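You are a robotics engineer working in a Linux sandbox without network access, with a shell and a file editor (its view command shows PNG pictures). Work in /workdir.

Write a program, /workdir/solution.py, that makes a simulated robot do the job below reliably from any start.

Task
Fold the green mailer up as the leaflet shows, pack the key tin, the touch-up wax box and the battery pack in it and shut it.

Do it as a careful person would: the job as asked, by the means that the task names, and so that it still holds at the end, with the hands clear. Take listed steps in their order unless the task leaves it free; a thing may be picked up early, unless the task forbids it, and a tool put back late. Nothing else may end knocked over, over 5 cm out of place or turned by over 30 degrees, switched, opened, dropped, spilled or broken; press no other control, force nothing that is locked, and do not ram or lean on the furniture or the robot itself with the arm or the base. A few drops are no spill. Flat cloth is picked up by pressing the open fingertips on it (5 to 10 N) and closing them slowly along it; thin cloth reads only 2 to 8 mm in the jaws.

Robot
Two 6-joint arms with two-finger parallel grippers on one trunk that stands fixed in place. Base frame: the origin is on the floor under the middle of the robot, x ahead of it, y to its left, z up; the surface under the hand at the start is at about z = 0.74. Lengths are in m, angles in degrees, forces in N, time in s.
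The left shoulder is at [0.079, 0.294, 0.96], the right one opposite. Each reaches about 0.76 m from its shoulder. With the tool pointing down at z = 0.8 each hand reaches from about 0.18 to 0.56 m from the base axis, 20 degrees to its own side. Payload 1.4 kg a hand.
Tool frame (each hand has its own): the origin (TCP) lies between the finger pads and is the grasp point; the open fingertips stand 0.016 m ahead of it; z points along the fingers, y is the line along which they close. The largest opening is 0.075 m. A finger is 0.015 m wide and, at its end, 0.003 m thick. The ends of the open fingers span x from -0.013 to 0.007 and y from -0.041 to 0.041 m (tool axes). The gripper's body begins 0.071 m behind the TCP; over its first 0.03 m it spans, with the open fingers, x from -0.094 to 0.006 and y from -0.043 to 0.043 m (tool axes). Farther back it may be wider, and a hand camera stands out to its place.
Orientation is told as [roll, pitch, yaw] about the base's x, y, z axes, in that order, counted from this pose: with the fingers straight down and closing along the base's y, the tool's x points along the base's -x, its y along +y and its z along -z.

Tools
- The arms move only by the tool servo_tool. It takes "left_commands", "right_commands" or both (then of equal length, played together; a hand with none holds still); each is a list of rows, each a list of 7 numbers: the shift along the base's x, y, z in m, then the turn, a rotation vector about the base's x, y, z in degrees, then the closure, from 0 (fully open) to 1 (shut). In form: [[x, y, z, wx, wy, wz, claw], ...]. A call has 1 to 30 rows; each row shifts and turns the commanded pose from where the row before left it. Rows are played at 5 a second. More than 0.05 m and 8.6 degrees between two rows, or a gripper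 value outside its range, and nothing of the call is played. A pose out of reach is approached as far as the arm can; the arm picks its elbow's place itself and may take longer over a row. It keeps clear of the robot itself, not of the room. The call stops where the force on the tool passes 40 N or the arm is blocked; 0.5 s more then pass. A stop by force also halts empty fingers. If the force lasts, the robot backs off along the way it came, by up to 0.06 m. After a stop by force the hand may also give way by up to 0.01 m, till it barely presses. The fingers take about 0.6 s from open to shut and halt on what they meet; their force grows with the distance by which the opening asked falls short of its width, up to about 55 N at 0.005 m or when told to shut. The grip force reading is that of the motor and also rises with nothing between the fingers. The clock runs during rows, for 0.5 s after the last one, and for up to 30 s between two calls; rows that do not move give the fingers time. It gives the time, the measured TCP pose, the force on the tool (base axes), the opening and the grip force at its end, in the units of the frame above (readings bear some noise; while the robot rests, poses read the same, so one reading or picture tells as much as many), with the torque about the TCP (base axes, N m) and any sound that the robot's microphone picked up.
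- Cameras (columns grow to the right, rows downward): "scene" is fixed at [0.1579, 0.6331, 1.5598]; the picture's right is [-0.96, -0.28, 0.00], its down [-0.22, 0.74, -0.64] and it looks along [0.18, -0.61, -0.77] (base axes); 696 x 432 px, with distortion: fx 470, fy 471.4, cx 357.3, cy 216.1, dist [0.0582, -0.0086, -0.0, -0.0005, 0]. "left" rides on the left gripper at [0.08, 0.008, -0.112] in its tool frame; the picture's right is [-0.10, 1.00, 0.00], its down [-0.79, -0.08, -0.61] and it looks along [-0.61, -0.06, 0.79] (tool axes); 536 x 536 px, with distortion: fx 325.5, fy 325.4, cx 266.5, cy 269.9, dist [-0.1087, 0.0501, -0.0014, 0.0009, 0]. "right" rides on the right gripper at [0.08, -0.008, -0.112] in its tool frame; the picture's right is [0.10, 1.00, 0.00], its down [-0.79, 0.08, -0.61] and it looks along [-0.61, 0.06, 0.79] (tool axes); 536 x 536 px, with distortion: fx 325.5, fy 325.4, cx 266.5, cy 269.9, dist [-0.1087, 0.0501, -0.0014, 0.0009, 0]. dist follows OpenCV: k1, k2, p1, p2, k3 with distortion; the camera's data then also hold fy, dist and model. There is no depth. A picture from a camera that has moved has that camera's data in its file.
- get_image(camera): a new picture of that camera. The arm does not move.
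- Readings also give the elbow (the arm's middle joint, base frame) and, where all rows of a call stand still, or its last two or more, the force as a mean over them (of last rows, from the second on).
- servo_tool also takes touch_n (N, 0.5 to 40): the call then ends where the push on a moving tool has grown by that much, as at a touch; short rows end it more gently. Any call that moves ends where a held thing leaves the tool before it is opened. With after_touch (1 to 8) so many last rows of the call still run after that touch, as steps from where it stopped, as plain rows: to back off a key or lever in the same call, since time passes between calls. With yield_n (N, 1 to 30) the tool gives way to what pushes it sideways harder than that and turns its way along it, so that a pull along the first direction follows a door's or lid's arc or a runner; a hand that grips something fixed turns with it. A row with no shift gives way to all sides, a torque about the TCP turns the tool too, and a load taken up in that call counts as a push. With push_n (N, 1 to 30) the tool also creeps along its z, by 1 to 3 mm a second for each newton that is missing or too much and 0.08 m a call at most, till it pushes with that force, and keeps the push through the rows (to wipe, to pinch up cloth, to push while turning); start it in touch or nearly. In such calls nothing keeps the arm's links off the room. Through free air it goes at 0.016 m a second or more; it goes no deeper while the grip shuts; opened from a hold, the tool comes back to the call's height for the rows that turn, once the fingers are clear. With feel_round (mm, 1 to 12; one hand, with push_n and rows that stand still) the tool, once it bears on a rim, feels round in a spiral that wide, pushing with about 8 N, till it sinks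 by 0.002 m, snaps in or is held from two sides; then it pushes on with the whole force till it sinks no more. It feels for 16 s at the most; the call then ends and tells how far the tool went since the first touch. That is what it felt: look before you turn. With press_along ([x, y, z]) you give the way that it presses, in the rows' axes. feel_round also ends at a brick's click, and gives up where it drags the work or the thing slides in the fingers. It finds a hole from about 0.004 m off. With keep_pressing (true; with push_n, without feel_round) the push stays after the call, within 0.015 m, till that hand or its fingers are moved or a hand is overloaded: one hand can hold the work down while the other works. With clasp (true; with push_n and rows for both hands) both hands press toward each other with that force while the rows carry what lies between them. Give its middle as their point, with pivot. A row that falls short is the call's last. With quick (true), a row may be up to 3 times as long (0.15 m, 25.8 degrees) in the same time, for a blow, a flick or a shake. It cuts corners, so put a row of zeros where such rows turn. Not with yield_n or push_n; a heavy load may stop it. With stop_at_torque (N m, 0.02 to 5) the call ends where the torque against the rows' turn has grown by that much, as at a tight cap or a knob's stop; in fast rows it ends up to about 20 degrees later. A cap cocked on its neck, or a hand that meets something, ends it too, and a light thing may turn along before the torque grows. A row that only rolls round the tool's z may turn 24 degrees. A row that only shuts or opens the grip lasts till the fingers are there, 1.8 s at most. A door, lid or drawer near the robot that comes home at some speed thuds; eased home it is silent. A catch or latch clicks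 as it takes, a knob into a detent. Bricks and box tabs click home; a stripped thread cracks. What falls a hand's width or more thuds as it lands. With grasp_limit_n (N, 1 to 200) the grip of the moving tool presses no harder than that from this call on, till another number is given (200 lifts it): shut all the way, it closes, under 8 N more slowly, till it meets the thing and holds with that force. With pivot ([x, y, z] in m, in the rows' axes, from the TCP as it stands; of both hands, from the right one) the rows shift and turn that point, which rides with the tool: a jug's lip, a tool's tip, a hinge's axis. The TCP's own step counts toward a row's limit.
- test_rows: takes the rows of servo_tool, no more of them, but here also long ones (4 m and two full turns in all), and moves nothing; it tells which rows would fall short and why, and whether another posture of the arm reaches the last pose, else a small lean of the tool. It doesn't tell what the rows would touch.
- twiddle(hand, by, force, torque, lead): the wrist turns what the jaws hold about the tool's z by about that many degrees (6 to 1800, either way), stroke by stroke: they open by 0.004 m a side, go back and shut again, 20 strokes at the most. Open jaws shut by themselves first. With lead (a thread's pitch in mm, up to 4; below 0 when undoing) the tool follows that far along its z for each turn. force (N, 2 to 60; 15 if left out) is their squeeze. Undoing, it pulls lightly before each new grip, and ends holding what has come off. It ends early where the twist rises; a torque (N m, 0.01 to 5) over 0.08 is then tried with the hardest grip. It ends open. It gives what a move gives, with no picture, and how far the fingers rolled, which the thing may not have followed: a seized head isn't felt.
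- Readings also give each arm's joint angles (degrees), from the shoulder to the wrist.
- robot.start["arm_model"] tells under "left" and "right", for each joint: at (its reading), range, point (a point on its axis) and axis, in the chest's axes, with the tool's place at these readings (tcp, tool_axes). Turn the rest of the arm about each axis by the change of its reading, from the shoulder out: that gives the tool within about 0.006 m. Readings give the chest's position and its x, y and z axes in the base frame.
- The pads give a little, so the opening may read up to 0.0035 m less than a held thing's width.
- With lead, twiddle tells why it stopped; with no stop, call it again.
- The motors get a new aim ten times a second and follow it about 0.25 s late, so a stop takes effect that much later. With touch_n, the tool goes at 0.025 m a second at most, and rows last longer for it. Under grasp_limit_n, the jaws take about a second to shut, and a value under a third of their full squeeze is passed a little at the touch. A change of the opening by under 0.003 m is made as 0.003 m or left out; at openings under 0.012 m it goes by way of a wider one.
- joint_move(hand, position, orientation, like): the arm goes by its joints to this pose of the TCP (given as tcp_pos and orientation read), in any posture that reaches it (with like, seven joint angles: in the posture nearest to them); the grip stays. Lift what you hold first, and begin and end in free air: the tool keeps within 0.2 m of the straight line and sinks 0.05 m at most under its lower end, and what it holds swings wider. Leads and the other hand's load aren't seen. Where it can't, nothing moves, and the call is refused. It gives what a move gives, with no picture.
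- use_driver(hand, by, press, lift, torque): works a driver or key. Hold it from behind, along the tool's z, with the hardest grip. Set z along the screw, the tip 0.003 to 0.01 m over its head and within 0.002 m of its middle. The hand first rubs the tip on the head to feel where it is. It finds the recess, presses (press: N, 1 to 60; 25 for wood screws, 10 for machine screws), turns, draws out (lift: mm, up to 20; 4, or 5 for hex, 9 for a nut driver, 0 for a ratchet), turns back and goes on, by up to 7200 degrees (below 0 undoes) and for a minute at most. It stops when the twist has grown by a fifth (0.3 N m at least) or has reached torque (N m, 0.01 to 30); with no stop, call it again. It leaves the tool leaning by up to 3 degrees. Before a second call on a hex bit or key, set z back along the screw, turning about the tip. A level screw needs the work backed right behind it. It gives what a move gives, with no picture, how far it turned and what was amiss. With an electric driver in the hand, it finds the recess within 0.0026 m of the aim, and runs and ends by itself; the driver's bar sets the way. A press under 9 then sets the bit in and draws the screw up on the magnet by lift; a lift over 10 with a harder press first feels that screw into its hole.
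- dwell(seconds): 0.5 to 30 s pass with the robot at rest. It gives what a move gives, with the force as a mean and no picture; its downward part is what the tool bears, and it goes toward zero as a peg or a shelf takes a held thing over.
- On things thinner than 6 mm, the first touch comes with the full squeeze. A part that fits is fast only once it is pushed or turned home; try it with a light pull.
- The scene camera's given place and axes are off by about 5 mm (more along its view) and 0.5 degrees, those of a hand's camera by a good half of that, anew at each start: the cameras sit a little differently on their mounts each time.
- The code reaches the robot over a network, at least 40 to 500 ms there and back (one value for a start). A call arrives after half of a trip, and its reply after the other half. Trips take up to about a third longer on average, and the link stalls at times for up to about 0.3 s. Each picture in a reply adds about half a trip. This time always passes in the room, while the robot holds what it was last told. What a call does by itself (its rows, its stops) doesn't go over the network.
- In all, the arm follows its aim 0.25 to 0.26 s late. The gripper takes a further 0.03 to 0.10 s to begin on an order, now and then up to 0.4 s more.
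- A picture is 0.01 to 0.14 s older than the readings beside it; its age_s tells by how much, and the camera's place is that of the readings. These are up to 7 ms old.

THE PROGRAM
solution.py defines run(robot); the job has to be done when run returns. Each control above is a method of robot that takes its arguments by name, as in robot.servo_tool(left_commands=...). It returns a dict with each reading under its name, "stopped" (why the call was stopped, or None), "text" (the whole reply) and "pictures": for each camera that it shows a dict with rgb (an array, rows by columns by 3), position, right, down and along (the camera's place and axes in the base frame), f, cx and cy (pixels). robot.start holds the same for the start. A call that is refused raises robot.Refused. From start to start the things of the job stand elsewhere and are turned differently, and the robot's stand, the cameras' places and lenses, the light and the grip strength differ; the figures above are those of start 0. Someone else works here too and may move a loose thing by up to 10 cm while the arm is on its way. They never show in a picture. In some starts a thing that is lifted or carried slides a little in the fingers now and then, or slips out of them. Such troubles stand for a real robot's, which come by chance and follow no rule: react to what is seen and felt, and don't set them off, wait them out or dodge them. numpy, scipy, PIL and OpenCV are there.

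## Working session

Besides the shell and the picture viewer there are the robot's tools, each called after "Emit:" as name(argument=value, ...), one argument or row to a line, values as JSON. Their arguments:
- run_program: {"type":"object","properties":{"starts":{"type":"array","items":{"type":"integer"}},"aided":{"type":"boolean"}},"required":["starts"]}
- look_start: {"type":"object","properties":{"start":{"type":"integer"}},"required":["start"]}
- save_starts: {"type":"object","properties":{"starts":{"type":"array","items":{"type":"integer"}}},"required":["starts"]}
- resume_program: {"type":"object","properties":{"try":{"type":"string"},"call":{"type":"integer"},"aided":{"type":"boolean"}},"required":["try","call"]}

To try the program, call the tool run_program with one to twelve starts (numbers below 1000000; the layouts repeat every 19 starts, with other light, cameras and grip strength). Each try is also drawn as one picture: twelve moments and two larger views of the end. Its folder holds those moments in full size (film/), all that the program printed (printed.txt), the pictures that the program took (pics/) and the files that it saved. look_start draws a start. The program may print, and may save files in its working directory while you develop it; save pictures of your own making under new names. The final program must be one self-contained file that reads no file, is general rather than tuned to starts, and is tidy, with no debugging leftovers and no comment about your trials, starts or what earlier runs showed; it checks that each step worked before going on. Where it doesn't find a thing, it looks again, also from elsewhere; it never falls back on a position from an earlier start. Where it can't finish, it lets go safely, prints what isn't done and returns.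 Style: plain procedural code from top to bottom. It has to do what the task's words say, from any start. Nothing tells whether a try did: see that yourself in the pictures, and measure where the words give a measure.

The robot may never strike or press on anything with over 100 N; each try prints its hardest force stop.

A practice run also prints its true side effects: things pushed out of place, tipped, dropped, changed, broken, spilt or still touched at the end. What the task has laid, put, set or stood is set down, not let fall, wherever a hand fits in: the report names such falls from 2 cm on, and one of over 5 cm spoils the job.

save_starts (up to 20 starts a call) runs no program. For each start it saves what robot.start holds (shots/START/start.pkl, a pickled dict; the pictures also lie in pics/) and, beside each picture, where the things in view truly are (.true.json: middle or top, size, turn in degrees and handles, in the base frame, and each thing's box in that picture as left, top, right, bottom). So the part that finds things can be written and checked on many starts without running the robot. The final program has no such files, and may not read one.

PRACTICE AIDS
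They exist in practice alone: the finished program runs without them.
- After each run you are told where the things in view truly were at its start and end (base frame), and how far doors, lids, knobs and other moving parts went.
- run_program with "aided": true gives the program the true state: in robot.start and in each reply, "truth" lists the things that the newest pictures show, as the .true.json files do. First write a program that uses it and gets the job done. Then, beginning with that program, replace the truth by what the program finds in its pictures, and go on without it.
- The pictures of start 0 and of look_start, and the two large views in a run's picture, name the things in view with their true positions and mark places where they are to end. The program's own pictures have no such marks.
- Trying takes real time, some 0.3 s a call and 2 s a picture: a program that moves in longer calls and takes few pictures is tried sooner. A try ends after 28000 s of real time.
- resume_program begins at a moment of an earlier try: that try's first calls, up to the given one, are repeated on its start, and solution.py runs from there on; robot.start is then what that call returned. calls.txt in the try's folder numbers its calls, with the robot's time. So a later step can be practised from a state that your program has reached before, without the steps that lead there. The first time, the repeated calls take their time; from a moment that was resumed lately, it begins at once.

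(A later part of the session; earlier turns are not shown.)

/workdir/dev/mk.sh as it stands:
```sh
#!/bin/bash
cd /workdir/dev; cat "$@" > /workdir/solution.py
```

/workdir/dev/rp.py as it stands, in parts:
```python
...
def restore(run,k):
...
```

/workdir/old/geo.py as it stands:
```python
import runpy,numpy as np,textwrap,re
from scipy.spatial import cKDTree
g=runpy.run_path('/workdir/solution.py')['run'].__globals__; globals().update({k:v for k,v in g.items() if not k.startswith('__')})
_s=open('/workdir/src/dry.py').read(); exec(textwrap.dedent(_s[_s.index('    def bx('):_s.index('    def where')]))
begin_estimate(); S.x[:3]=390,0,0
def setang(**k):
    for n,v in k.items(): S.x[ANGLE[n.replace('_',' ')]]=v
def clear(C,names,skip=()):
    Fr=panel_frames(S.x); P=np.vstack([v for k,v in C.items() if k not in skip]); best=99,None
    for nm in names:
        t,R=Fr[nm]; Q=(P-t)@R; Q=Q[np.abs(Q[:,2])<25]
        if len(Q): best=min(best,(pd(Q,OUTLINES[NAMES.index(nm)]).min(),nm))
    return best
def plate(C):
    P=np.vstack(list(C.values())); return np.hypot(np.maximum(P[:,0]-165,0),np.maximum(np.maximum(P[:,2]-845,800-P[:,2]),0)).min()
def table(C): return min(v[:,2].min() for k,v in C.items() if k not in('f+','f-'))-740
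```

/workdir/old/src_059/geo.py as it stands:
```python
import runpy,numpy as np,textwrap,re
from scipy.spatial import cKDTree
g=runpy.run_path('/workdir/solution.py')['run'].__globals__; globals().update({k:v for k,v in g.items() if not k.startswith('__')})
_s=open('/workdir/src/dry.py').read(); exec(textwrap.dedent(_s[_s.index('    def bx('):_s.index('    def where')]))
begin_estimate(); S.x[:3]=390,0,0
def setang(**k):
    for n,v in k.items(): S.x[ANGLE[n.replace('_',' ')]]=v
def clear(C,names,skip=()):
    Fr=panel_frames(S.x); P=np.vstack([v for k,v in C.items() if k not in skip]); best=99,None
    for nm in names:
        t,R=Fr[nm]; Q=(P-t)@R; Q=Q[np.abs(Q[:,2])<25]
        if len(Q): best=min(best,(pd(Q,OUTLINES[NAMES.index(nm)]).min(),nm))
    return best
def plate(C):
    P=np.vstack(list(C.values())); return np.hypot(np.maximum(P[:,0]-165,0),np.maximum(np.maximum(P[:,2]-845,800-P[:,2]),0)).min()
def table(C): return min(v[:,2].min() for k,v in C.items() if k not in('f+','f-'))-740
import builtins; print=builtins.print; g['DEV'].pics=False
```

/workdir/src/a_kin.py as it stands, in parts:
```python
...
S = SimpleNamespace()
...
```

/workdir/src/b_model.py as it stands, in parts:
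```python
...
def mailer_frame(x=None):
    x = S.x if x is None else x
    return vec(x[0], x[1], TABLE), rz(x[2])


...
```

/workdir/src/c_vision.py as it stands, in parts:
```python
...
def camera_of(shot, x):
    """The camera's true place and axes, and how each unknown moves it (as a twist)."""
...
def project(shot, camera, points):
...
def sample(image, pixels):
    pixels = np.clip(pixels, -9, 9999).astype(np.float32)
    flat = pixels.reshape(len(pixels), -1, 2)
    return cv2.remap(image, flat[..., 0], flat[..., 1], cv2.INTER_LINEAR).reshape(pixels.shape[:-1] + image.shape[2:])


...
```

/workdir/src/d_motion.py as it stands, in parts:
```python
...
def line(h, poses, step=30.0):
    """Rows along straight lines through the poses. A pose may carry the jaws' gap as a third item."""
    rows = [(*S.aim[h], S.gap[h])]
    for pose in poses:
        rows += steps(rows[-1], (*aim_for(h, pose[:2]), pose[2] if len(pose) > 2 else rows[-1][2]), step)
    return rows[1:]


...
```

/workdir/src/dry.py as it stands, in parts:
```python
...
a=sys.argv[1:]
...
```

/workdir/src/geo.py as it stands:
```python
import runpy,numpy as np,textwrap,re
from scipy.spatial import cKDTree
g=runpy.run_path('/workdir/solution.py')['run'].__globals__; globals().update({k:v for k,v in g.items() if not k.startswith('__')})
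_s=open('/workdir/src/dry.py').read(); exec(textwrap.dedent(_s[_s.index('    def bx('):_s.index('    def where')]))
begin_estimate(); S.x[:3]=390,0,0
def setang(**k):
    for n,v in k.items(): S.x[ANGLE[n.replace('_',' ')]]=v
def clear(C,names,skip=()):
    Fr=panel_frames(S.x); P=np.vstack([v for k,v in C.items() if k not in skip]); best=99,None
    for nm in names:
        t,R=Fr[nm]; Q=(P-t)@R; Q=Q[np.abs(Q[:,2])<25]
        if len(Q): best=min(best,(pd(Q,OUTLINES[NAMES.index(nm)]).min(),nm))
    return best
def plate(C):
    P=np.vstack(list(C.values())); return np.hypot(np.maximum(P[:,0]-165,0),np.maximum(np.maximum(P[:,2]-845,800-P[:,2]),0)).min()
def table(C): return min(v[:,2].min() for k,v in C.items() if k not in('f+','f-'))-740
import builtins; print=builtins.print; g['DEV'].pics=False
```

```bash
cd /workdir/src; cat g_pack.py h_close.py z_run.py x_dev.py mk.sh
```

```text
# ---------------------------------------------------------------- moving and packing the things

GRIP_HEIGHT = 6.5
PACKING_LEANS = (27, 18, 35)
ALL_LEANS = PACKING_LEANS + (8, 45, -4, -16, -26)


def list_things():
    """Each thing with its size, its colour, and its place across the box with the hand's roll there."""
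    return [SimpleNamespace(name=name, size=size, ways_to_lie=[size], colour=colour, slot=slot, roll=roll, place=None)
            for name, size, colour, slot, roll in (("key tin", (70, 42, 16), "red", 48, 8),
                                                   ("touch-up wax box", (85, 32, 16), "red", -52, -8),
                                                   ("battery pack", (52, 30, 18), "yellow", -4, 0))]


def footprint(size, places):
    return placed(block(*(np.linspace(-0.5, 0.5, 4) * length for length in size[:2]), (0,)), np.atleast_2d(places))


def grip_pose(place, size, lean):
    R = rz(place[2]) @ ry(-lean) @ DOWN
    return vec(*place[:2], TABLE + max(GRIP_HEIGHT, size[2] - 14)) - R @ TIP, R


def room_for(h, place, size, lean):
    p, R = grip_pose(place, size, lean)
    return min(ease(h, (p, R)), ease(h, (p + 80 * UP, R)), clearances(h, [(p, R, OPENING)])[0] - 8)


def best_grip(h, place, size, leans):
    """The room that the best grip on a thing leaves the hand, with that grip's way round and lean."""
    grips = [(room_for(h, place + [0, 0, half_turn], size, lean), half_turn, lean) for half_turn in (0, 180) for lean in leans]
    return max(grips, key=lambda grip: min(grip[0], 9) + grip[0] / 50 - abs(grip[2] - 27) / 10)


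def hand_for(thing):
    return "left" if thing.place[1] > np.clip(S.x[1], -20, 20) else "right"


def look_closely(h, thing):
    """Corrects a thing's place from the hand over it. Tells how far it lay from where it was taken to be."""
    before = thing.place
    if not spot_thing([take(h)], thing, before, 130, 0.45):
        raise Trouble("the %s is not where it was" % thing.name)
    thing.place[2] = before[2] + (thing.place[2] - before[2] + 90) % 180 - 90
    return np.linalg.norm(thing.place - before)


def pull_closer(h, thing):
    """Draws a thing that can't be gripped where it lies toward an easier place, under the shut fingers."""
    way = vec(S.x[0] + 120, S.x[1] + 260 * SIDE[h], 0) - vec(*thing.place[:2], 0)
    way = unit(way + [-1, 0, 0]) * 65
    R = rz(np.arctan2(thing.place[1] - 300 * SIDE[h], thing.place[0] - 60) / RAD) @ ry(-10) @ DOWN
    top = lambda: vec(*thing.place[:2], TABLE + thing.size[2] + 1)
    R = leaned(h, (top() - R @ TIP, R))[1]
    swing(h, (top() - R @ [0, 0, 120], R), OPENING)
    look_closely(h, thing)
    origin, axes = mailer_frame()
    glide(h, [(top() + 15 * UP - R @ [0, 0, 35], R, 0)] + [
        pushing(h, in_mailer_frame(top() + k * way), axes.T @ R, (pull * unit(way) - force * UP) @ axes)
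        for k, pull, force in ((0, 0, 0), (0, 0, 5), (0, 0, 10), (0.1, 3, 10), (1, 3, 10))], 10)
    say(h)
    back_out(h)
    thing.place = thing.place + 0.8 * way
    set_gap(h, OPENING)
    look_closely(h, thing)


def pick(h, thing, leans):
    """Takes a thing across its width and lifts it clear of the others. Gives the hand's lean."""
    for _ in range(6):
        room, half_turn, lean = best_grip(h, thing.place, thing.size, leans)
        if room < 3:
            pull_closer(h, thing)
            continue
        thing.place[2] += half_turn
        p, R = grip_pose(thing.place, thing.size, lean)
        swing(h, (p + 80 * UP, R), OPENING)
        if look_closely(h, thing) < 12:
            break
    else:
        raise Trouble("the %s can't be gripped where it lies" % thing.name)
    p, R = grip_pose(thing.place, thing.size, lean)
    glide(h, [(p + 30 * UP, R, min(thing.size[1] + 30, OPENING)), (p, R)], 15)
    set_gap(h, 0, grasp_limit_n=25)
    say(h)
    S.carried = thing
    carry(h, line(h, [(p + 40 * UP, R)], 15))
    return lean


def carry(h, rows):
    """Moves with a thing in the jaws, and checks that it is still there."""
    thing, done = S.carried, play({h: rows})
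    if abs(S.reply[h + "_finger_gap"] * 1000 + 1 - thing.size[1]) > 5:
        length, width, height = thing.ways_to_lie[0]
        thing.ways_to_lie[1:] = (length, height, width), (width, height, length)
        S.carried = None
        raise Trouble("the %s is not held" % thing.name)
    if not done:
        raise Trouble("the hand was stopped with the %s" % thing.name)


def release(h):
    set_gap(h, S.carried.size[1] + 8)
    S.carried = None


def in_the_way(size, places, route):
    """Which places of a thing the blank touches on its route, or the hands at their work on it."""
    points = footprint(size, places)
    hit = np.zeros(points.shape[:2], bool)
    for start, end in zip(route, route[1:]):
        for place in np.linspace(start, end, 8):
            x, y, _ = np.moveaxis((points - [*place[:2], 0]) @ rz(place[2]), -1, 0)
            lid = end is not route[-1] or np.array_equal(place, start)
            hit |= (np.abs(y) < np.interp(x, (-137, -136, -76, -75, 75, 76, 235, 236, 305, 306),
                                          (-1, 164, 164, 244, 244, 164, 156, 100, 100, -1))) & (lid | (x < 165))
    for place, width in zip(route[1:], (38, 48)):
        x, y, _ = np.moveaxis(points - [*place[:2], 0], -1, 0)
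        hit |= (np.abs(x - 12) < width) & (np.abs(y) < 305)
    return hit.any(1)


def free_place(h, thing, lean, route):
    """The nearest place on bare table at which a thing is out of the way and easy to take again."""
    places = block(np.arange(330, 591, 10.0), route[-1][1] + SIDE[h] * np.arange(205, 381, 10.0), (0,))
    points = footprint(vec(*thing.size) + 16, places)
    beyond = np.maximum(S.table.min(0) - points, points - S.table.max(0))[..., :2].max((1, 2))
    cost = np.linalg.norm(places[:, :2] - thing.place[:2], axis=1) + 6 * np.maximum(beyond, 0)
    cost += 2000 * in_the_way(thing.size, places, route)
    for other in S.things:
        if other is not thing:
            apart = np.abs(footprint(other.size, other.place)[0, :, None, :2] - places[:, :2]) - vec(*thing.size[:2]) / 2
            cost += 40 * np.maximum(-(apart - [14, 30]).max(2).min(0), 0)
    total, cover = shown_at(S.views, [shot.rgb[..., 0] for shot in S.views], points)
    brightness = total / np.maximum(cover, 1e-3)
    cost += 60 * ((brightness < 0.35 * np.median(brightness)) & (cover > 0.9)).sum(1)
    for place in places[np.argsort(cost)]:
        if min(room_for(h, place, thing.size, a) for a in (lean, 27)) > 6:
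            return place
    raise Trouble("there is no room for the %s" % thing.name)


def set_aside(thing, route):
    h = hand_for(thing)
    lean = pick(h, thing, ALL_LEANS)
    place = free_place(h, thing, lean, route)
    p, R = grip_pose(place, thing.size, lean)
    carry(h, arc(h, [(p + 40 * UP, R)]))
    carry(h, line(h, [(p + z * UP, R) for z in (25, 12, 6, 2, -2)]))
    release(h)
    thing.place = place
    glide(h, [(p + 25 * UP, R), (p + 80 * UP, R, OPENING)], 20)
    look_closely(h, thing)


def is_packed(thing):
    x, y, _ = in_mailer_frame(vec(*thing.place[:2], TABLE))
    return abs(x) < 50 and abs(y) < 80


def pack(thing):
    h = hand_for(thing)
    swing(OTHER[h], far_pose(OTHER[h]))
    if best_grip(h, thing.place, thing.size, PACKING_LEANS)[0] < 5:
        set_aside(thing, [S.x[PLACE]])
    lean = pick(h, thing, PACKING_LEANS)
    R = rx(thing.roll) @ ry(-max(lean, 26)) @ DOWN
    point = vec(2, thing.slot, CARD + max(GRIP_HEIGHT, thing.size[2] - 14) + thing.size[1] / 2 * abs(np.sin(thing.roll * RAD)))
    p, axes = true_pose(h)
    out = max(265 - abs(in_mailer_frame(p)[1]), 0)
    carry(h, line(h, [(p + mailer_frame()[1] @ spot(h, 0, out, 0), axes)]))
    carry(h, arc(h, [at(spot(h, -15, 250, 55), R)]))
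    carry(h, line(h, [at(spot(h, -20, 170, 98), R), at(vec(-20, thing.slot, 98), R)]))
    look(h)
    carry(h, line(h, [at(point + vec(-8, 0, 62), R), at(point + 12 * UP, R)], 20))
    carry(h, line(h, [at(point - 2 * UP, R)], 5))
    say(h)
    release(h)
    slide(h, [point + 25 * UP, vec(-20, thing.slot * 0.8, 95)], R, step=25)
    origin, axes = mailer_frame()
    thing.place = vec(*(origin + axes @ point)[:2], S.x[2])
    set_gap(h, OPENING)
    spot_thing([take(h)], thing, thing.place, 60, 0.45)
    slide(h, [spot(h, -25, 200, 115)], R)


# ---------------------------------------------------------------- shutting

def sideways(h, away=0.0):
    """Tool axes for the jaws to go round the standing lid from the side. Farther off, the tool turns a little
    to spare the wrist."""
    return sided(h, rz(2 + away / 9)) @ across(h, 0, 65 - away / 12)


def lid_grip(h, away=0.0):
    return at(on_panel("lid", spot(h, 176, 68, 0)) - away * sideways(h)[:, 2], sideways(h, away))


def hold_lid(h):
    """Pinches the lid across the flat wing."""
    swing(h, lid_grip(h, 100), 40)
    look(h)
    glide(h, [lid_grip(h, 85), lid_grip(h)], 20)
    set_gap(h, 0, grasp_limit_n=200)
    say(h); peek(h)


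def release_lid(h, gap):
    p, R = true_pose(h)
    glide(h, [(p, R), (p, R, gap), (p - 70 * R[:, 2], R)], 20)


def wrap(h, panel, hinge, out, length, reach, before_pinch=None):
    """Pushes a wing or the flap forward round its crease with one finger, till it lies between the jaws with
    the lid, and pinches the two flat together, so that it springs back to about square."""
    R, tip = sideways(h), lambda gap: pad(-SIDE[h], gap)

    def pose(a, gap, radius=reach, away=0.0, share=1.0):
        angles = {panel: a}
        point, behind = (on_panel(panel, hinge + radius * out - d * UP, angles)
                         for d in (away + 2 + 3 * np.cos(a * RAD / 2) ** 2, 99))
        return (*pushing(h, point, R, unit(point - behind) * share * crease_moment(a) * length / 190 / radius, tip(gap)), gap)

    p, axes, _ = pose(0, 58, reach, 19, 0)
    swing(h, (p - 70 * axes[:, 2], mailer_frame()[1] @ sideways(h, 110)), 58)
    look(h)
    glide(h, [pose(0, 58, reach, 19, 0)], 20)
    glide(h, [pose(a, 58) for a in range(0, 91, 9)], 12)
    say(h, tip(58)); peek(h)
    glide(h, [pose(a, reach * np.sin(a * RAD) + 8) for a in range(99, 136, 9)], 12)
    say(h, tip(46)); peek(h)
    if before_pinch:
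        before_pinch()
    glide(h, [(*at(on_panel("lid", hinge - 0.72 * reach * out + (gap / 2 - 6) * UP), R), gap) for gap in (38, 30, 22, 14)], 12)
    set_gap(h, 8, grasp_limit_n=200)
    say(h); peek(h)
    expect(panel, 95, 6)


def unwrap(h, way):
    """Opens the jaws round the lid and a folded panel, which springs back, and draws the hand off."""
    p, R = true_pose(h)
    forward = mailer_frame()[1] @ vec(-1, 0, 0)
    glide(h, [(p, R)] + [(p + forward * (gap / 2 - 6), R, gap) for gap in (14, 34, 54, 72)]
          + [(p + 30 * forward + mailer_frame()[1] @ way, R)], 20)


def fold_flap(h):
    o = OTHER[h]
    hold_lid(o)
    wrap(h, "flap", spot(h, 236.3, 20, 0), vec(1, 0, 0), 165, 42, lambda: release_lid(o, 12))
    unwrap(h, spot(h, 0, 50, 60))


def fold_wing(h):
    wrap(h, h + " wing", spot(h, 166, 87.2, 0), spot(h, 0, 1, 0), 105, 36)


def fold_wings():
    """One hand holds the lid while the other folds its wing, and then by that wing's pinch."""
    hold_lid("right")
    fold_wing("left")
    release_lid("right", 40)
    fold_wing("right")
    for h in HANDS:
        unwrap(h, spot(h, 0, 110, 20))


def lid_push(h, slope, force):
    """The hand's pose with its shut fingers on the back of the lid."""
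    angles = {"lid": slope}
    point, behind = (on_panel("lid", spot(h, 210, 18, -d - np.interp(slope, (0, 25), (12, 5))), angles) for d in (0, 1))
    return pushing(h, point, across(h, np.interp(slope, (0, 50), (0, 10)), 42), unit(point - behind) * force)


def flap_push(h, slope, flap, force):
    """The hand's pose with its shut fingers on the face of the flap."""
    angles = {"lid": slope, "flap": flap}
    point, behind = (on_panel("flap", spot(h, 262, 22, -d), angles) for d in (5, 6))
    return pushing(h, point, across(h, 28, 45), unit(point - behind) * force)


def shut_lid(h):
    """Lowers the lid with one hand. The other first backs the box, then pushes the flap in behind the front wall."""
    o = OTHER[h]
    R = across(o, 28, 45)

    def lower(*slopes):
        glide(h, [lid_push(h, a, crease_moment(a) / 88) for a in slopes], 12)
        say(h); peek(h, o)

    swing(o, at(spot(o, -90, 70, 100), R), 0)
    look(o)
    glide(o, [at(spot(o, -78, 22, 45), R), pushing(o, spot(o, -64, 22, 42), R, vec(2, 0, 0))], 15)
    p, axes = lid_push(h, -6, 0)
    swing(h, (p - 70 * axes[:, 2], axes), 0)
    look(h)
    glide(h, [(p, axes)], 20)
    lower(*range(0, 49, 6))
    glide(o, [at(spot(o, x, 22, z), R) for x, z in ((-85, 50), (-90, 100))]
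          + [flap_push(o, 48, flap, force) for flap, force in ((75, 0), (92, 0), (98, 2), (102, 4))], 12)
    say(o); peek(h, o)
    for slopes in ((52, 56, 60), (63, 66, 69)):
        move({h: line(h, [lid_push(h, a, 7) for a in slopes]), o: line(o, [flap_push(o, a, 102, 4) for a in slopes])})
        say(h); say(o); peek(h, o)
    ease_off(o, vec(-15, 0, 3), spot(o, -45, 60, 50))
    lower(73, 77, 81, 86, 90)
    for force in (12, 20):
        push(h, [lid_push(h, 91, force)], 5)
        say(h); peek(h, o)
    ease_off(h, 10 * UP, 70 * UP)
    peek(h, o)


# ---------------------------------------------------------------- the job

def withdraw():
    """Sets down what is carried, and takes both hands off the mailer."""
    for h in HANDS:
        S.aim[h] = read_pose(S.reply, h)
        p, R = S.aim[h]
        if S.carried and S.gap[h] == 0 and S.reply[h + "_finger_gap"] > 0.01:
            play({h: steps((p, R, 0), (vec(*p[:2], TABLE + 20), R, 0), 10)}, touch_n=8)
            release(h)
            p, R = S.aim[h]
        if p[2] < TABLE + 200:
            gap = max(S.gap[h], S.reply[h + "_finger_gap"] * 1000 + 18)
            away = 50 * UP - 50 * R[:, 2] if R[2, 2] < -0.6 else -90 * R[:, 2]
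            play({h: [(p, R, gap)] * 3 + steps((p, R, gap), (p + away, R, gap), 20)})
    S.carried = None


def achieve(aim, is_done, step, check, tries=3):
    """Does a step and checks it, till its aim is reached."""
    for attempt in range(tries + 1):
        if is_done():
            stage(aim)
            return
        if attempt < tries:
            try:
                step(attempt)
            except Trouble as trouble:
                print("%s: %s" % (aim, trouble))
                withdraw()
                may_have_moved(8, 3)
            check()
    raise Trouble(aim)


def near(goal, shift, yaw):
    return np.linalg.norm(S.x[:2] - goal[:2]) < shift and abs(S.x[2] - goal[2]) < yaw


def make_room(goal):
    """Sets aside the things that lie in the way, and squares the blank up on the table."""
    squared = vec(np.clip(S.x[0], 295, goal[0]), goal[1], 0)

    def blocking():
        return [thing for thing in S.things if in_the_way(thing.size, thing.place, (S.x[PLACE], squared, goal))]

    def clear(attempt):
        for thing in blocking():
            set_aside(thing, (S.x[PLACE], squared, goal))

    def check():
        find_things(S.things)
        track(S.views[:1], 0.45)

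    check()
    S.table = np.vstack([card_points(S.x, 12)] + [footprint(thing.size, thing.place)[0] for thing in S.things])
    achieve("making room round the mailer", lambda: not blocking(), clear, check, 5)
    achieve("squaring the blank up", lambda: near(squared, 18, 6), lambda attempt: slide_blank(squared), survey, 4)


def square_box(goal, shift=16, yaw=6):
    achieve("squaring the box up", lambda: near(goal, shift, yaw), lambda attempt: shift_box(goal), survey)


def fold_walls(goal):
    for h in ("right", "left"):
        achieve("bending the %s side's end up" % h, lambda: angle(h + " inner") > 18, lambda attempt: raise_handle(h),
                lambda: survey(h + " inner"), 4)
    achieve("raising the back wall", lambda: angle("back") > 64, lambda attempt: fold_back("left", goal, 159 + 2 * attempt),
            lambda: survey("back", "front"))
    achieve("raising the front wall", lambda: angle("front") > 68, lambda attempt: fold_front("left", 153 + 3 * attempt),
            lambda: survey("front"))


def fold_sides(goal):
    for h in ("right", "left"):
        ears = h + " front ear", h + " back ear"

        def fold(attempt):
            square_box(goal)
            hold(OTHER[h], spot(h, 0, -40, 0), upright(OTHER[h], 27, 10))
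            fold_ears(h, 142 + 4 * attempt, 60)
            back_out(OTHER[h])

        achieve("folding the %s ears in" % h, lambda: min(map(angle, ears)) >= 60, fold, lambda: survey(*ears))
    for h in ("right", "left"):
        def roll(attempt):
            square_box(goal)
            roll_side(h)

        achieve("locking the %s side" % h, lambda: angle(h + " outer") > 80, roll, lambda: survey(h + " outer"), 1)


def pack_things():
    find_things(S.things)
    for thing in S.things:
        achieve("packing the " + thing.name, lambda: is_packed(thing), lambda attempt: pack(thing),
                lambda: is_packed(thing) or find_things([thing]), 4)
    survey()


def shut_box():
    goal, wings = vec(380, 8, 0), ("left wing", "right wing")
    square_box(goal, 15, 5)
    achieve("folding the flap", lambda: angle("flap") > 75, lambda attempt: fold_flap("left"), lambda: survey("flap"))
    achieve("folding the wings", lambda: min(map(angle, wings)) > 80, lambda attempt: fold_wings(), lambda: survey(*wings), 1)
    achieve("shutting the lid", lambda: angle("lid") > 84, lambda attempt: shut_lid("left"), lambda: survey("lid"), 1)


def run(robot):
    begin(robot)
    S.things = list_things()
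    try:
        find_mailer(vec(370, 0, 0), vec(230, 260, 180))
        for h in HANDS:
            learn_arm(h)
        goal = vec(np.clip(S.x[0] - 15, 390, 405), np.clip(S.x[1], 20, 50), 0)
        make_room(goal)
        fold_walls(goal)
        fold_sides(goal)
        pack_things()
        shut_box()
        print("The mailer is folded, packed and shut.")
    except (Trouble, robot.Refused) as trouble:
        print("Not done: %s, and what comes after it." % trouble)
        withdraw()


# ---------------------------------------------------------------- development only
import pickle, os
np.set_printoptions(precision=2,suppress=True,linewidth=190)
TN={'front wall':'front','back wall':'back','lid':'lid','tuck flap':'flap'}
for a in HANDS:
    for k,v in {'front ear':'front ear','back ear':'back ear','outer wall':'outer','wall top':'top','inner wall':'inner','lid wing':'wing'}.items(): TN[a+' '+k]=a+' '+v
def short(n): return n if ' ' not in n else n[0].upper()+''.join(w[0] for w in n.split()[1:]) if 'ear' in n else n[0].upper()+n.split()[1][:3]
def overlay(shot,scale=1):
    im=(255*(np.clip(shot.rgb,0,255)/255)**.75*(.6+.4*shot.clear[...,None])).astype(np.uint8)
    im=cv2.resize(im,None,fx=scale,fy=scale)
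    px,ac,pan,J=visible_edges(shot,S.x,np.ones(len(NAMES),bool))
    if len(px):
        ok=edge_profile(shot,px,ac,1)[0].max(1)>.45
        for p,o in zip(px,ok): cv2.circle(im,tuple(np.rint((p+.5)*scale-.5).astype(int)),1,(255,255,0) if o else (255,0,0),-1)
    return im if shot.name=='scene' else im[::-1,::-1][int(100*scale):]
def save(n): pickle.dump({k:v for k,v in S.__dict__.items() if k not in('robot','views')},open(n+'.pkl','wb'))
def load(robot,f):
    S.__dict__.update(pickle.load(open('/workdir/runs/'+f+'.pkl','rb'))); S.robot=robot; S.reply=robot.start
    for h in HANDS:
        if not getattr(DEV,'dry',0) and np.linalg.norm(read_pose(S.reply,h)[0]-S.aim[h][0])>6: S.aim[h]=read_pose(S.reply,h)
    S.clicks=0; S.__dict__.setdefault('carried',None)
    if 'gap' not in S.__dict__: S.gap={h:75*(1-S.grip[h]) for h in HANDS}
DEV=SimpleNamespace(log=[],n=0,truth={},quiet=False,pics=True,cheat=False,last={})
_make,_track,_play=make_shot,track,play
def make_shot(reply,name):
    DEV.truth={t['name']:t for t in reply.get('truth',[])}; DEV.reply=reply
    shot=_make(reply,name); shot.truth=DEV.truth; return shot
def track(shots,enough):
    unsure=[n for n in NAMES[1:] if S.cov[ANGLE[n],ANGLE[n]]>15**2]
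    x0=S.x.copy(); c0=S.cov.copy(); h=shots[0].name
    tip=lambda: tip_place(h) if h in HANDS else S.x[:3].copy()
    a=tip(); q=_track(shots,enough); DEV.n+=1; truth={}
    for shot in shots: truth.update(shot.truth)
    T={TN[n[13:]]:t['now'] for n,t in truth.items() if n[13:] in TN and 'now' in t}; m=truth.get('green mailer')
    txt=' '.join(f"{short(n)}={angle(n):.0f}"+(f"/{T[n]:.0f}" if n in T and abs(T[n]-angle(n))>1.5 else '') for n in NAMES[1:] if n in T and (abs(T[n]-x0[ANGLE[n]])>3.5 or abs(angle(n)-x0[ANGLE[n]])>3.5 or n in(unsure or{})) or n not in T and n in (unsure or {}))
    if not DEV.quiet: print(f" #{DEV.n} {''.join(s.name[0] for s in shots)} t{S.reply['time']:.0f} {S.found.sum():.0f}/{S.shown.sum():.0f}{'' if q else ' FAIL'} d{np.round(tip()-a).astype(int)} box{np.round(S.x[:3]).astype(int)}"+(f" T[{m['centre'][0]*1000:.0f} {m['centre'][1]*1000:.0f} {m['yaw']+90:.0f}]"+(f" tilt{m['tilt']}" if m['tilt'] else '') if m else ''),txt)
    if DEV.cheat:
        for n,v in T.items(): expect(n,v,1.5)
    if DEV.pics:
        cv2.imwrite(f'o{DEV.n:03d}.jpg',np.hstack([cv2.resize(im,(im.shape[1]*432//im.shape[0],432)) for im in map(overlay,shots)])[...,::-1])
        pickle.dump((x0,c0,dict(S.seen_at),{k:v for k,v in S.reply.items() if k!='pictures'},[(s.name,s.lens,s.q,s.gap) for s in shots],unsure,truth),open(f'o{DEV.n:03d}.pkl','wb'))
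    return q
def play(paths,**o):
    ok=_play(paths,**o); r=S.reply
    if ok and DEV.pics: DEV.log.append((dict(S.aim),{k:v for k,v in r.items() if k not in('pictures','truth','text')})); pickle.dump(DEV.log,open('log.pkl','wb'))
    extra={k:v for k,v in r.items() if k not in S.robot.start and k not in('truth',) and 'allow a turn' not in k and 'mean force' not in k and 'so far' not in k and 'stopped in' not in k}
    if not ok or extra: print(' !!',r['time'],str(r['stopped'])[:70],str(extra)[:160])
    return ok
def say(h,tip=TIP,tag=''):
    p,R=S.aim[h]; q=arm_angles(h,p,R)[0]; p,R=arm_pose(h,q+joint_error(h,q)); o,A=mailer_frame()
    print(f"  {tag} {h[0]} t{S.reply['time']:.0f} aim{np.round(A.T@(p+R@tip-o),1)} at{np.round(tip_place(h,tip),1)} F{np.round(A.T@S.reply[h+'_contact_force'],0)} gap{S.reply[h+'_finger_gap']*1000:.1f}")
def peek(*cams,tag=''):
    T={}
    for c in cams: T.update({t['name']:t for t in S.robot.get_image(camera=c).get('truth',[])})
    m=T.get('green mailer',{})
    if DEV.cheat and tag=='set':
        for n,t in T.items():
            if n[13:] in TN and 'now' in t: expect(TN[n[13:]],t['now'],1.5)
    now={short(TN[n[13:]]):t['now'] for n,t in sorted(T.items()) if n[13:] in TN and 'now' in t}
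    if m: now.update(x=m['centre'][0]*1000,y=m['centre'][1]*1000,yaw=m['yaw']+90,tilt=m['tilt'])
    new={k:v for k,v in now.items() if abs(v-DEV.last.get(k,0))>1.5}; DEV.last.update(new)
    print('  TRUE',tag,' '.join(f"{k}={v:.0f}" for k,v in new.items()))
_save=save
def save(n): _save(n); print('SAVED',n,S.calls)
class Counted:
    def __init__(s,r): s.r=r; s.start=r.start; s.Refused=r.Refused
    def __getattr__(s,k):
        def f(**a): S.calls+=1; return getattr(s.r,k)(**a)
        return f
_begin,_load=begin,load
def begin(robot): _begin(robot); S.robot=Counted(robot); S.calls=0
def load(robot,f,calls=None):
    _load(robot,f); S.robot=Counted(robot)
    if calls: S.calls=calls

import builtins
def print(*a,**k):
    if getattr(DEV,'dry',0) or not DEV.pics or not os.path.isdir('/workdir/src') and 0: return builtins.print(*a,**k)
    with open('log.txt','a') as f: builtins.print(*a,**k,file=f)
def stage(aim):
    print('== DONE',aim,'t',S.reply['time'],'call',S.calls); _save('c%d'%S.calls) if DEV.pics else 0
def note(thing,fits):
    t=DEV.truth.get(thing.name); p=max(fits,key=lambda f:f[1])
    if p[1]>.45 and p[3] is thing: print('   ',thing.name[:3],np.round(p[0]).astype(int),' '.join(f'{f[1]:.2f}' for f in fits),*([np.round([t['centre'][0]*1000,t['centre'][1]*1000,t['yaw']]).astype(int)] if t else []))
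#!/bin/bash
# mk.sh experiment.py : development build;  mk.sh : final build
cd /workdir/src
if [ -n "$1" ]; then cat [a-w]_*.py x_dev.py "$@" > /workdir/solution.py; else cat [a-w]_*.py z_run.py > /workdir/solution.py; fi
```

```bash
cd /workdir; cat dev/lg.sh; ls runs | tail -12; dev/lg.sh 060_start2 "DONE folding the left ears" 60 200
```

```text
#!/bin/bash
# lg.sh RUN_START from-pattern lines
f=/workdir/runs/$1/log.txt
sed -n "/$2/,\$p" $f | head -${3:-40} | sed 's/\.0*\([] ]\)/\1/g; s/\([0-9]\)\.[0-9]\([] ]\)/\1\2/g; s/  */ /g; s/\[ /[/g; s/ gap0.0//; s/hand out of reach, approached as far as the arm can/OOR/' | cut -c1-${4:-170}
057_start3
058_start3
059_start18
059_start3
060_start0
060_start1
060_start13
060_start16
060_start2
060_start3
060_start5
060_start9
== DONE folding the left ears in t 339 call 205
== DONE squaring the box up t 339 call 205
 #37 l t343 120/135 d[-2 0 0] box[393 19 -1] T[399 31 1] 
 l t346 aim[-31 60 -14] at[-5 46 2] F[-3 2 25]
 #38 r t348 162/185 d[3 4 3] box[392 17 -1] T[399 31 1] 
 r t357 aim[24 -77 54] at[30 -73 60] F[-3 -4 4] gap51.0
 TRUE Rbe=89 Rfe=89 Rinn=92 Rout=89 Rtop=15
 l t366 aim[-25 105 21] at[-11 103 30] F[-1 1 12] gap2.6
 TRUE Lfe=86 Rinn=99 Rout=86 Rtop=12 x=393 y=34 yaw=-2
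 l t375 aim[-8 108 12] at[17 102 32] F[-2 1 13] gap2.2
 TRUE Lbe=86 Lfe=72 Rinn=104 Rout=84 x=406 y=32 yaw=5
 r t377 aim[24 -93 28] at[35 -83 39] F[-4 2 10] gap26.8
 TRUE Lbe=84 Rinn=125 Rout=90 Rtop=23 x=409
 r t378 aim[24 -93 28] at[35 -87 38] F[-6 -3 14] gap17.4
 TRUE Rbe=91 Rtop=38
 r t381 aim[-39 -95 66 ] at[-26 -88 78] F[-3 -2 13] gap17.2
 TRUE Rinn=123 Rtop=46 x=411 yaw=8
 r t383 aim[-51 -105 54] at[-28 -89 72] F[-0 -1 16] gap16.5
 TRUE Rtop=49
 r t384 aim[-60 -111 47] at[-31 -90 69] F[-1 -0 25] gap15.2
 TRUE Lfe=71 Rtop=52
 r t386 aim[-67 -116 42] at[-32 -92 67] F[-0 -0 24] gap13.2
 TRUE Rinn=121 Rtop=54
 r t388 aim[-72 -121 38] at[-33 -93 65] F[1 -0 25] gap12.1
 TRUE Rtop=57
 r t389 aim[-78 -125 34] at[-35 -93 64] F[5 5 30] gap11.4
 TRUE Rtop=59
 !! 390 stopped in row 2 (right hand): the force on the tool passed its limit {}
 #39 lr t398 240/385 d[33 13 0] box[376 5 6] T[383 18 8] Rfe=90/75 Rbe=90/76 Rout=51/48 Rtop=90/33 Rinn=90/71
Not done: locking the right side, and what comes after it.
```

```bash
cd /workdir; dev/lg.sh 060_start5 "DONE folding the left ears" 120 200
```

```text
== DONE folding the left ears in t 445 call 237
== DONE squaring the box up t 445 call 237
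 #49 l t449 189/243 d[-3 -1 0] box[398 19 2] T[401 23 2] 
 l t453 aim[-30 61 -14] at[-6 43 -0] F[-2 1 28]
 #50 r t455 140/167 d[0 1 1] box[398 18 2] T[401 23 2] 
 r t464 aim[24 -77 54] at[28 -74 57] F[-3 -3 4] gap50.5
 TRUE Rbe=91 Rfe=90 Rinn=95 Rout=90 Rtop=14
 l t473 aim[-25 105 21] at[-13 103 27] F[-1 -0 9] gap2.6
 TRUE Lfe=86 Rbe=88 Rinn=103 Rout=88 Rtop=10 x=395 y=25 yaw=-2
 l t483 aim[-7 109 12] at[13 103 28] F[-5 2 25] gap2.6
 TRUE Lbe=85 Lfe=78 Lout=2 Rfe=89 Rinn=107 Rout=86 x=407 yaw=5
 r t486 aim[24 -93 28] at[29 -88 32] F[-1 1 6] gap22.0
 TRUE Rinn=129 Rout=90 Rtop=30
 r t487 aim[24 -93 28] at[29 -93 30] F[-4 -4 7] gap8.4
 TRUE Lfe=76 Rinn=123 Rtop=56
 r t491 aim[-39 -95 66 ] at[-33 -93 72 ] F[-6 -2 22] gap9.6
 TRUE Rinn=111 Rtop=69
 r t493 aim[-52 -104 53] at[-34 -94 68] F[-6 -3 28] gap9.9
 TRUE Lbe=83 Rinn=108 Rtop=73
 r t495 aim[-62 -110 46 ] at[-36 -94 65] F[-6 -3 32] gap9.9
 TRUE back=89 Rinn=102 Rtop=78
 !! 496 None {'heard': 'click, click'}
 r t497 aim[-69 -115 40] at[-38 -97 62] F[-8 -2 37] gap9.9
 TRUE Rinn=99 Rtop=82
 #51 lr t504 334/387 d[1 8 0] box[404 11 5] T[409 15 5] Lfe=75/73 Rout=89
== DONE locking the right side t 504 call 273
 #52 l t508 56/63 d[1 2 0] box[404 11 5] T[409 15 5] 
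 l t515 aim[-60 42 43] at[-56 36 45] F[2 -5 1] gap2.6
 #53 lr t520 335/389 d[-3 7 1] box[392 12 0] T[398 15 0] 
== DONE squaring the box up t 519 call 282
 #54 r t522 36/42 d[-2 1 0] box[393 12 0] T[398 15 0] 
 #55 l t531 94/116 d[0 -3 1] box[392 14 0] T[398 18 0] 
 l t540 aim[24 77 54] at[28 75 58] F[-3 2 3] gap49.9
 TRUE Lbe=90 Lfe=90 Linn=94 Lout=90 Ltop=14 Rinn=90 Rtop=90 x=399 y=17 yaw=0
 l t544 aim[24 93 28] at[29 90 32] F[-3 1 5] gap21.2
 TRUE back=87 Linn=134 Ltop=25
 l t547 aim[24 93 28] at[27 93 31] F[1 1 3] gap8.4
 TRUE Linn=122 Ltop=57
 l t550 aim[-39 95 66 ] at[-26 90 78] F[-10 3 25] gap8.7
 TRUE Linn=120 Ltop=59 x=410 y=11 yaw=-3
 l t552 aim[-52 104 54] at[-29 92 73] F[-8 1 26] gap8.7
 TRUE 
 l t554 aim[-62 110 47] at[-30 93 71] F[-11 4 32] gap8.7
 TRUE 
 l t555 aim[-69 114 43] at[-31 94 70] F[-11 3 33] gap8.7
 TRUE 
 !! 556 stopped in row 2 (left hand): the force on the tool passed its limit a {}
 #56 lr t565 266/377 d[-10 -11 1] box[388 18 -7] T[391 21 -7] Lfe=90/85 Lout=50 Ltop=90/34 Linn=90/75 Rtop=93/89 Rinn=93/91
Not done: locking the left side, and what comes after it.
```

```bash
cd /workdir; dev/lg.sh 060_start3 "DONE folding the left ears" 120 200; echo; dev/lg.sh 060_start16 "DONE raising the back" 60 200
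```

```text
== DONE folding the left ears in t 361 call 198
== DONE squaring the box up t 361 call 198
 #38 l t365 190/247 d[-3 0 0] box[398 26 0] T[396 35 2] 
 l t368 aim[-31 60 -14] at[-7 45 -0] F[-2 1 27]
 #39 r t370 133/150 d[1 2 0] box[397 25 0] T[396 35 2] 
 r t379 aim[24 -77 54] at[30 -71 59 ] F[-4 -5 3] gap49.9
 TRUE Rbe=96 Rfe=99 Rinn=93 Rout=93 Rtop=11
 l t388 aim[-25 105 21] at[-12 103 24] F[-1 0 10] gap2.5
 TRUE Lfe=87 Rbe=91 Rfe=90 Rinn=98 Rout=90 x=391 y=39 yaw=-1
 l t397 aim[-8 108 12] at[16 102 28] F[-4 3 23] gap2.5
 TRUE Lbe=87 Lfe=78 Rinn=102 Rtop=8 x=400 yaw=3
 r t400 aim[24 -93 28] at[31 -87 34] F[-2 -0 8] gap15.5
 TRUE Rinn=125 Rtop=37
 r t402 aim[24 -93 28] at[29 -88 31] F[-1 -5 3] gap8.4
 TRUE Rtop=56
 r t405 aim[-39 -95 66 ] at[-32 -89 73] F[-4 -3 13] gap9.6
 TRUE back=84 Rinn=118 Rtop=61
 r t407 aim[-52 -104 54 ] at[-33 -90 69] F[-9 -1 26] gap9.6
 TRUE Rinn=104 Rtop=76
 !! 408 None {'heard': 'click, click'}
 r t408 aim[-61 -111 46] at[-36 -92 65] F[-2 1 28] gap9.6
 TRUE Rinn=100 Rtop=81
 #40 lr t416 303/379 d[1 1 0] box[401 25 3] T[401 33 4] Lfe=77/68 Rout=89 Rtop=90/85 Rinn=90/94
== DONE locking the right side t 415 call 232
== DONE squaring the box up t 415 call 232
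 #41 r t418 37/43 d[0 0 0] box[402 25 3] T[401 33 4] Rtop=90/85 Rinn=90/94
 #42 l t427 79/100 d[-1 -6 1] box[401 28 3] T[401 41 4] Rtop=89/85 Rinn=90/96
 l t436 aim[24 77 54] at[26 79 52] F[-2 3 2] gap49.0
 TRUE Lbe=78 Linn=58 Lout=8 Ltop=12 Rinn=96 Rtop=84 x=407 y=35
 l t439 aim[24 93 28] at[26 93 27] F[-1 -1 4] gap22.0
 TRUE Lfe=62
 l t441 aim[24 93 28] at[25 92 26 ] F[-2 1 1] gap2.2
 TRUE Lbe=91
 l t444 aim[-39 95 66 ] at[-31 91 70] F[-2 0 12] gap2.8
 TRUE Lfe=54 Lout=2 Rwin=9
 l t446 aim[-52 104 55] at[-32 93 67] F[-0 -0 18] gap2.8
 TRUE Lfe=52
 l t448 aim[-62 110 48 ] at[-34 94 64] F[1 2 23] gap3.1
 TRUE 
 l t450 aim[-68 114 43] at[-36 96 61] F[4 -3 24] gap3.1
 TRUE Lfe=50
 l t451 aim[-74 118 39] at[-36 97 60 ] F[3 -1 24] gap3.1
 TRUE Lbe=89
 l t453 aim[-81 122 36] at[-37 98 59] F[7 -4 31] gap3.1
 TRUE Lfe=48
 !! 454 stopped in row 2 (left hand): the force on the tool passed its limit a {}
 #43 lr t462 340/455 d[-4 -12 0] box[401 37 1] T[399 46 2] Lfe=90/45 Lbe=90/71 Lout=1 Linn=88/57 Rtop=89/83 Rinn=90/96
Not done: locking the left side, and what comes after it.

== DONE raising the back wall t 254 call 158
 #32 r t258 131/151 d[0 -2 0] box[374 -7 -6] T[380 -13 -7] 
 r t261 aim[-18 -92 -24] at[13 -62 -0] F[-2 -2 24]
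 #33 l t264 75/78 d[0 3 -2] box[373 -7 -6] T[380 -13 -7] 
 167 l t270 aim[-13 65 13] at[-10 61 18] F[-3 2 2] gap30.5
 TRUE back=76 front=54 Lbe=-11 Linn=37 Rbe=-11 x=384 yaw=-9
 #34 lr t278 452/511 d[-9 -6 1] box[377 -5 -8] T[383 -12 -9] front=54 Lfe=1 Rfe=-0
 #35 r t282 139/170 d[0 -2 0] box[377 -5 -8] T[383 -12 -9] 
 r t285 aim[-17 -94 -25] at[16 -63 0] F[-3 -1 24]
 #36 l t287 96/102 d[0 3 -2] box[376 -6 -8] T[383 -12 -9] 
 171 l t294 aim[-16 65 9] at[-13 61 14] F[-3 3 3] gap29.8
 TRUE front=55
 #37 lr t302 457/516 d[-2 -2 1] box[378 -5 -8] T[383 -12 -9] front=56 Lfe=1 Rfe=-0
 #38 r t306 146/173 d[1 -1 0] box[377 -6 -8] T[383 -12 -9] 
 r t309 aim[-16 -94 -25] at[16 -62 0] F[-2 -0 24]
 #39 l t311 100/108 d[0 2 -2] box[376 -6 -9] T[383 -12 -9] 
 181 l t318 aim[-20 66 4] at[-16 63 6] F[-5 1 3] gap30.0
 TRUE 
 #40 lr t326 442/513 d[-2 -2 1] box[378 -6 -9] T[383 -12 -10] front=57 Lfe=1 Rfe=-0
Not done: raising the front wall, and what comes after it.
```

```bash
cd /workdir; ls runs/060_start5/pics | tail -32 | tr '\n' ' '; cat dev/ov.py; cat runs/060_start5/printed.txt | tail -30 | cut -c1-250
```

```text
312_left.json 312_left.png 313_right.json 313_right.png 316_left.json 316_left.png 322_left.json 322_left.png 323_right.json 323_right.png 325_right.json 325_right.png 330_left.json 330_left.png 334_left.json 334_left.png 337_left.json 337_left.png 339_left.json 339_left.png 342_left.json 342_left.png 344_left.json 344_left.png 346_left.json 346_left.png 348_left.json 348_left.png 354_left.json 354_left.png 355_right.json 355_right.png import sys,cv2,numpy as np,glob
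run=glob.glob(f'/workdir/runs/{sys.argv[1]}*')[0]; ims=[]
H=int(sys.argv[3]) if len(sys.argv)>3 else 400
for k in sys.argv[2].split(','):
    if k[0]=='p':
        f=sorted(glob.glob(f'{run}/pics/*{int(k[1:]):03d}_*.png'))[0]; im=cv2.imread(f); im=(255*(im/255)**.75).astype(np.uint8)
        if 'scene' not in f: im=im[::-1,::-1][100:].copy()
    elif k[0]=='f': im=cv2.imread(sorted(glob.glob(f'{run}/film/*'))[int(k[1:])])
    else: im=cv2.imread(f'{run}/o{int(k):03d}.jpg')
    im=cv2.resize(im,(int(im.shape[1]*H/im.shape[0]),H),interpolation=cv2.INTER_AREA); cv2.putText(im,k,(4,16),0,.55,(0,255,255),2); ims.append(im)
C=int(sys.argv[4]) if len(sys.argv)>4 else 3
rows=[np.hstack(ims[i:i+C]) for i in range(0,len(ims),C)]; W=max(r.shape[1] for r in rows)
cv2.imwrite('/workdir/v/a.png',np.vstack([np.pad(r,((0,0),(0,W-r.shape[1]),(0,0))) for r in rows]))
```

```bash
cd /workdir; python3 dev/ov.py 060_start5 p330,p334,p337,p339,p344,p348 420 3
```

```text
(no output)
```

View /workdir/v/a.png

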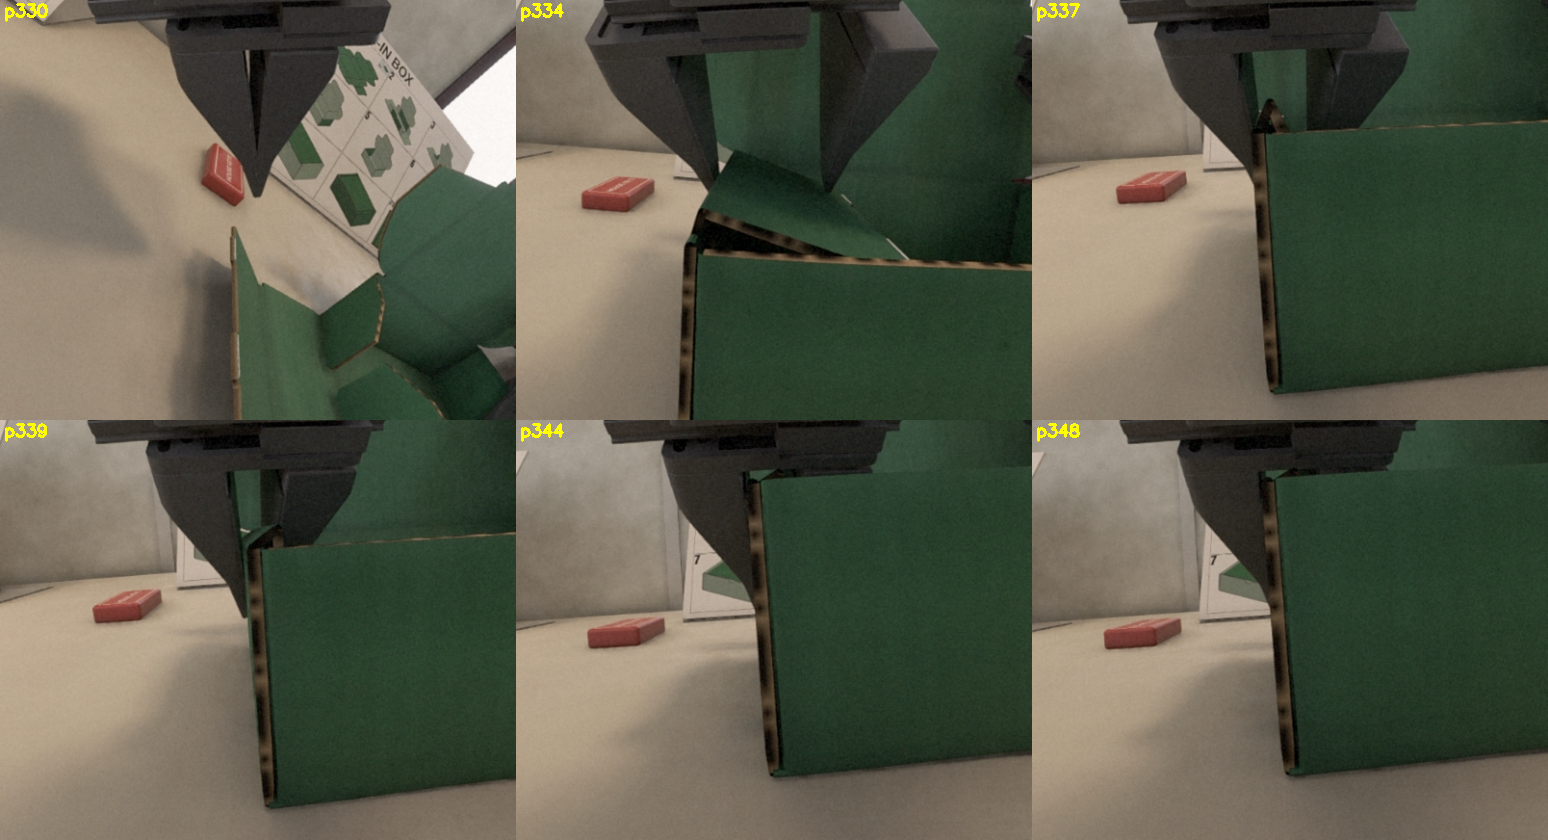

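```bash
cd /workdir; cat dev/rp.py | head -40; ls dev; ls runs/060_start5/pics | head -40 | tr '\n' ' '
```

```text
"""replay helpers"""
import sys; sys.path.insert(0,'/workdir/src')
from geo import *
import pickle,glob
def restore(run,k):
    run=glob.glob(f'/workdir/runs/{run}*')[0]
    x0,c0,seen,reply,sh,unsure,truth=pickle.load(open(f'{run}/o{k:03d}.pkl','rb'))
    S.reply=reply; shots=[]
    for name,lens,q,gap in sh:
        S.x,S.cov,S.seen_at=x0.copy(),c0.copy(),dict(seen)
        s=g['_make']({'pictures':{name:lens}},name); s.q,s.gap=q,gap; S.x,S.cov,S.seen_at=x0.copy(),c0.copy(),dict(seen); s.clear=clear_view(s); shots.append(s)
    T={TN[n[13:]]:t['now'] for n,t in truth.items() if n[13:] in TN and 'now' in t}; m=truth.get('green mailer')
    return shots,unsure,T,(np.array([m['centre'][0]*1000,m['centre'][1]*1000,m['yaw']+90]) if m else None)
def report(tag,q,T,m,lim=3.5):
    print(tag,f'q{q:.2f} {S.found.sum():.0f}/{S.shown.sum():.0f}',np.round(S.x[:3]-m).astype(int) if m is not None else '',' '.join(f'{short(n)}={angle(n):.0f}/{v:.0f}' for n,v in T.items() if abs(angle(n)-v)>lim))
def show(shots,f='/workdir/v/a.png',scale=1.5):
    ims=[overlay(s,scale) for s in shots]; H=max(i.shape[0] for i in ims)
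    cv2.imwrite(f,np.hstack([np.pad(i,((0,H-i.shape[0]),(0,0),(0,0))) for i in ims])[...,::-1])
base.py
cal0.py
calfit.pkl
crops.py
dry.py
e1.py
e2.py
e3.py
e4.py
e5.py
e6.py
e7.py
f_fold_pinchlift.py
fit0.py
flat.py
geo.py
kin.py
lg.sh
mk.sh
move.py
ortho.npy
ov.py
rect.py
rp.py
sheet.py
t.py
table_test.py
thing_test.py
tops.py
000_left.json 000_left.png 000_right.json 000_right.png 000_scene.json 000_scene.png 002_scene.json 002_scene.png 004_left.json 004_left.png 007_left.json 007_left.png 009_left.json 009_left.png 012_left.json 012_left.png 014_left.json 014_left.png 016_left.json 016_left.png 021_right.json 021_right.png 024_right.json 024_right.png 026_right.json 026_right.png 028_right.json 028_right.png 031_right.json 031_right.png 033_right.json 033_right.png 037_scene.json 037_scene.png 039_left.json 039_left.png 050_left.json 050_left.png 052_right.json 052_right.png 
```

```bash
cd /workdir; cat src/geo.py; cat > dev/slot.py <<'E'
import sys; sys.path.insert(0,'/workdir/dev')
from rp import *
ims=[]
for k in (3,5,6,9,11):
    shots,unsure,T,m=restore('060_start5',k); g['_track'](shots,.3); s=shots[0]
    o,A=mailer_frame(); sg=1 if s.name=='left' else -1
    row=[]
    for y0,y1 in ((80,110),(155,175),(220,240)):
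        xs,ys=np.meshgrid(np.arange(-65,65,1/6),sg*np.arange(y0,y1,1/6))
        P=o+np.stack([xs,ys,2.8+0*xs],-1)@A.T
        im=sample(s.lens['rgb'].astype(np.float32),project(s,camera_of(s,S.x),P)); im=(255*(im/255)**.6).astype(np.uint8)
        for y in range(y0,y1,5): cv2.putText(im,str(y),(0,(y-y0)*6+4),0,.35,(255,255,0),1); cv2.line(im,(25,(y-y0)*6),(60,(y-y0)*6),(255,255,0),1)
        row.append(im)
    ims.append(np.vstack(row))
cv2.imwrite('/workdir/v/a.png',np.vstack([np.hstack(ims[:2]),np.hstack(ims[2:4])])[...,::-1])
E
python3 dev/slot.py
```

```text
import runpy,numpy as np,textwrap,re
from scipy.spatial import cKDTree
g=runpy.run_path('/workdir/solution.py')['run'].__globals__; globals().update({k:v for k,v in g.items() if not k.startswith('__')})
_s=open('/workdir/src/dry.py').read(); exec(textwrap.dedent(_s[_s.index('    def bx('):_s.index('    def where')]))
begin_estimate(); S.x[:3]=390,0,0
def setang(**k):
    for n,v in k.items(): S.x[ANGLE[n.replace('_',' ')]]=v
def clear(C,names,skip=()):
    Fr=panel_frames(S.x); P=np.vstack([v for k,v in C.items() if k not in skip]); best=99,None
    for nm in names:
        t,R=Fr[nm]; Q=(P-t)@R; Q=Q[np.abs(Q[:,2])<25]
        if len(Q): best=min(best,(pd(Q,OUTLINES[NAMES.index(nm)]).min(),nm))
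    return best
def plate(C):
    P=np.vstack(list(C.values())); return np.hypot(np.maximum(P[:,0]-165,0),np.maximum(np.maximum(P[:,2]-845,800-P[:,2]),0)).min()
def table(C): return min(v[:,2].min() for k,v in C.items() if k not in('f+','f-'))-740
import builtins; print=builtins.print; g['DEV'].pics=False
```

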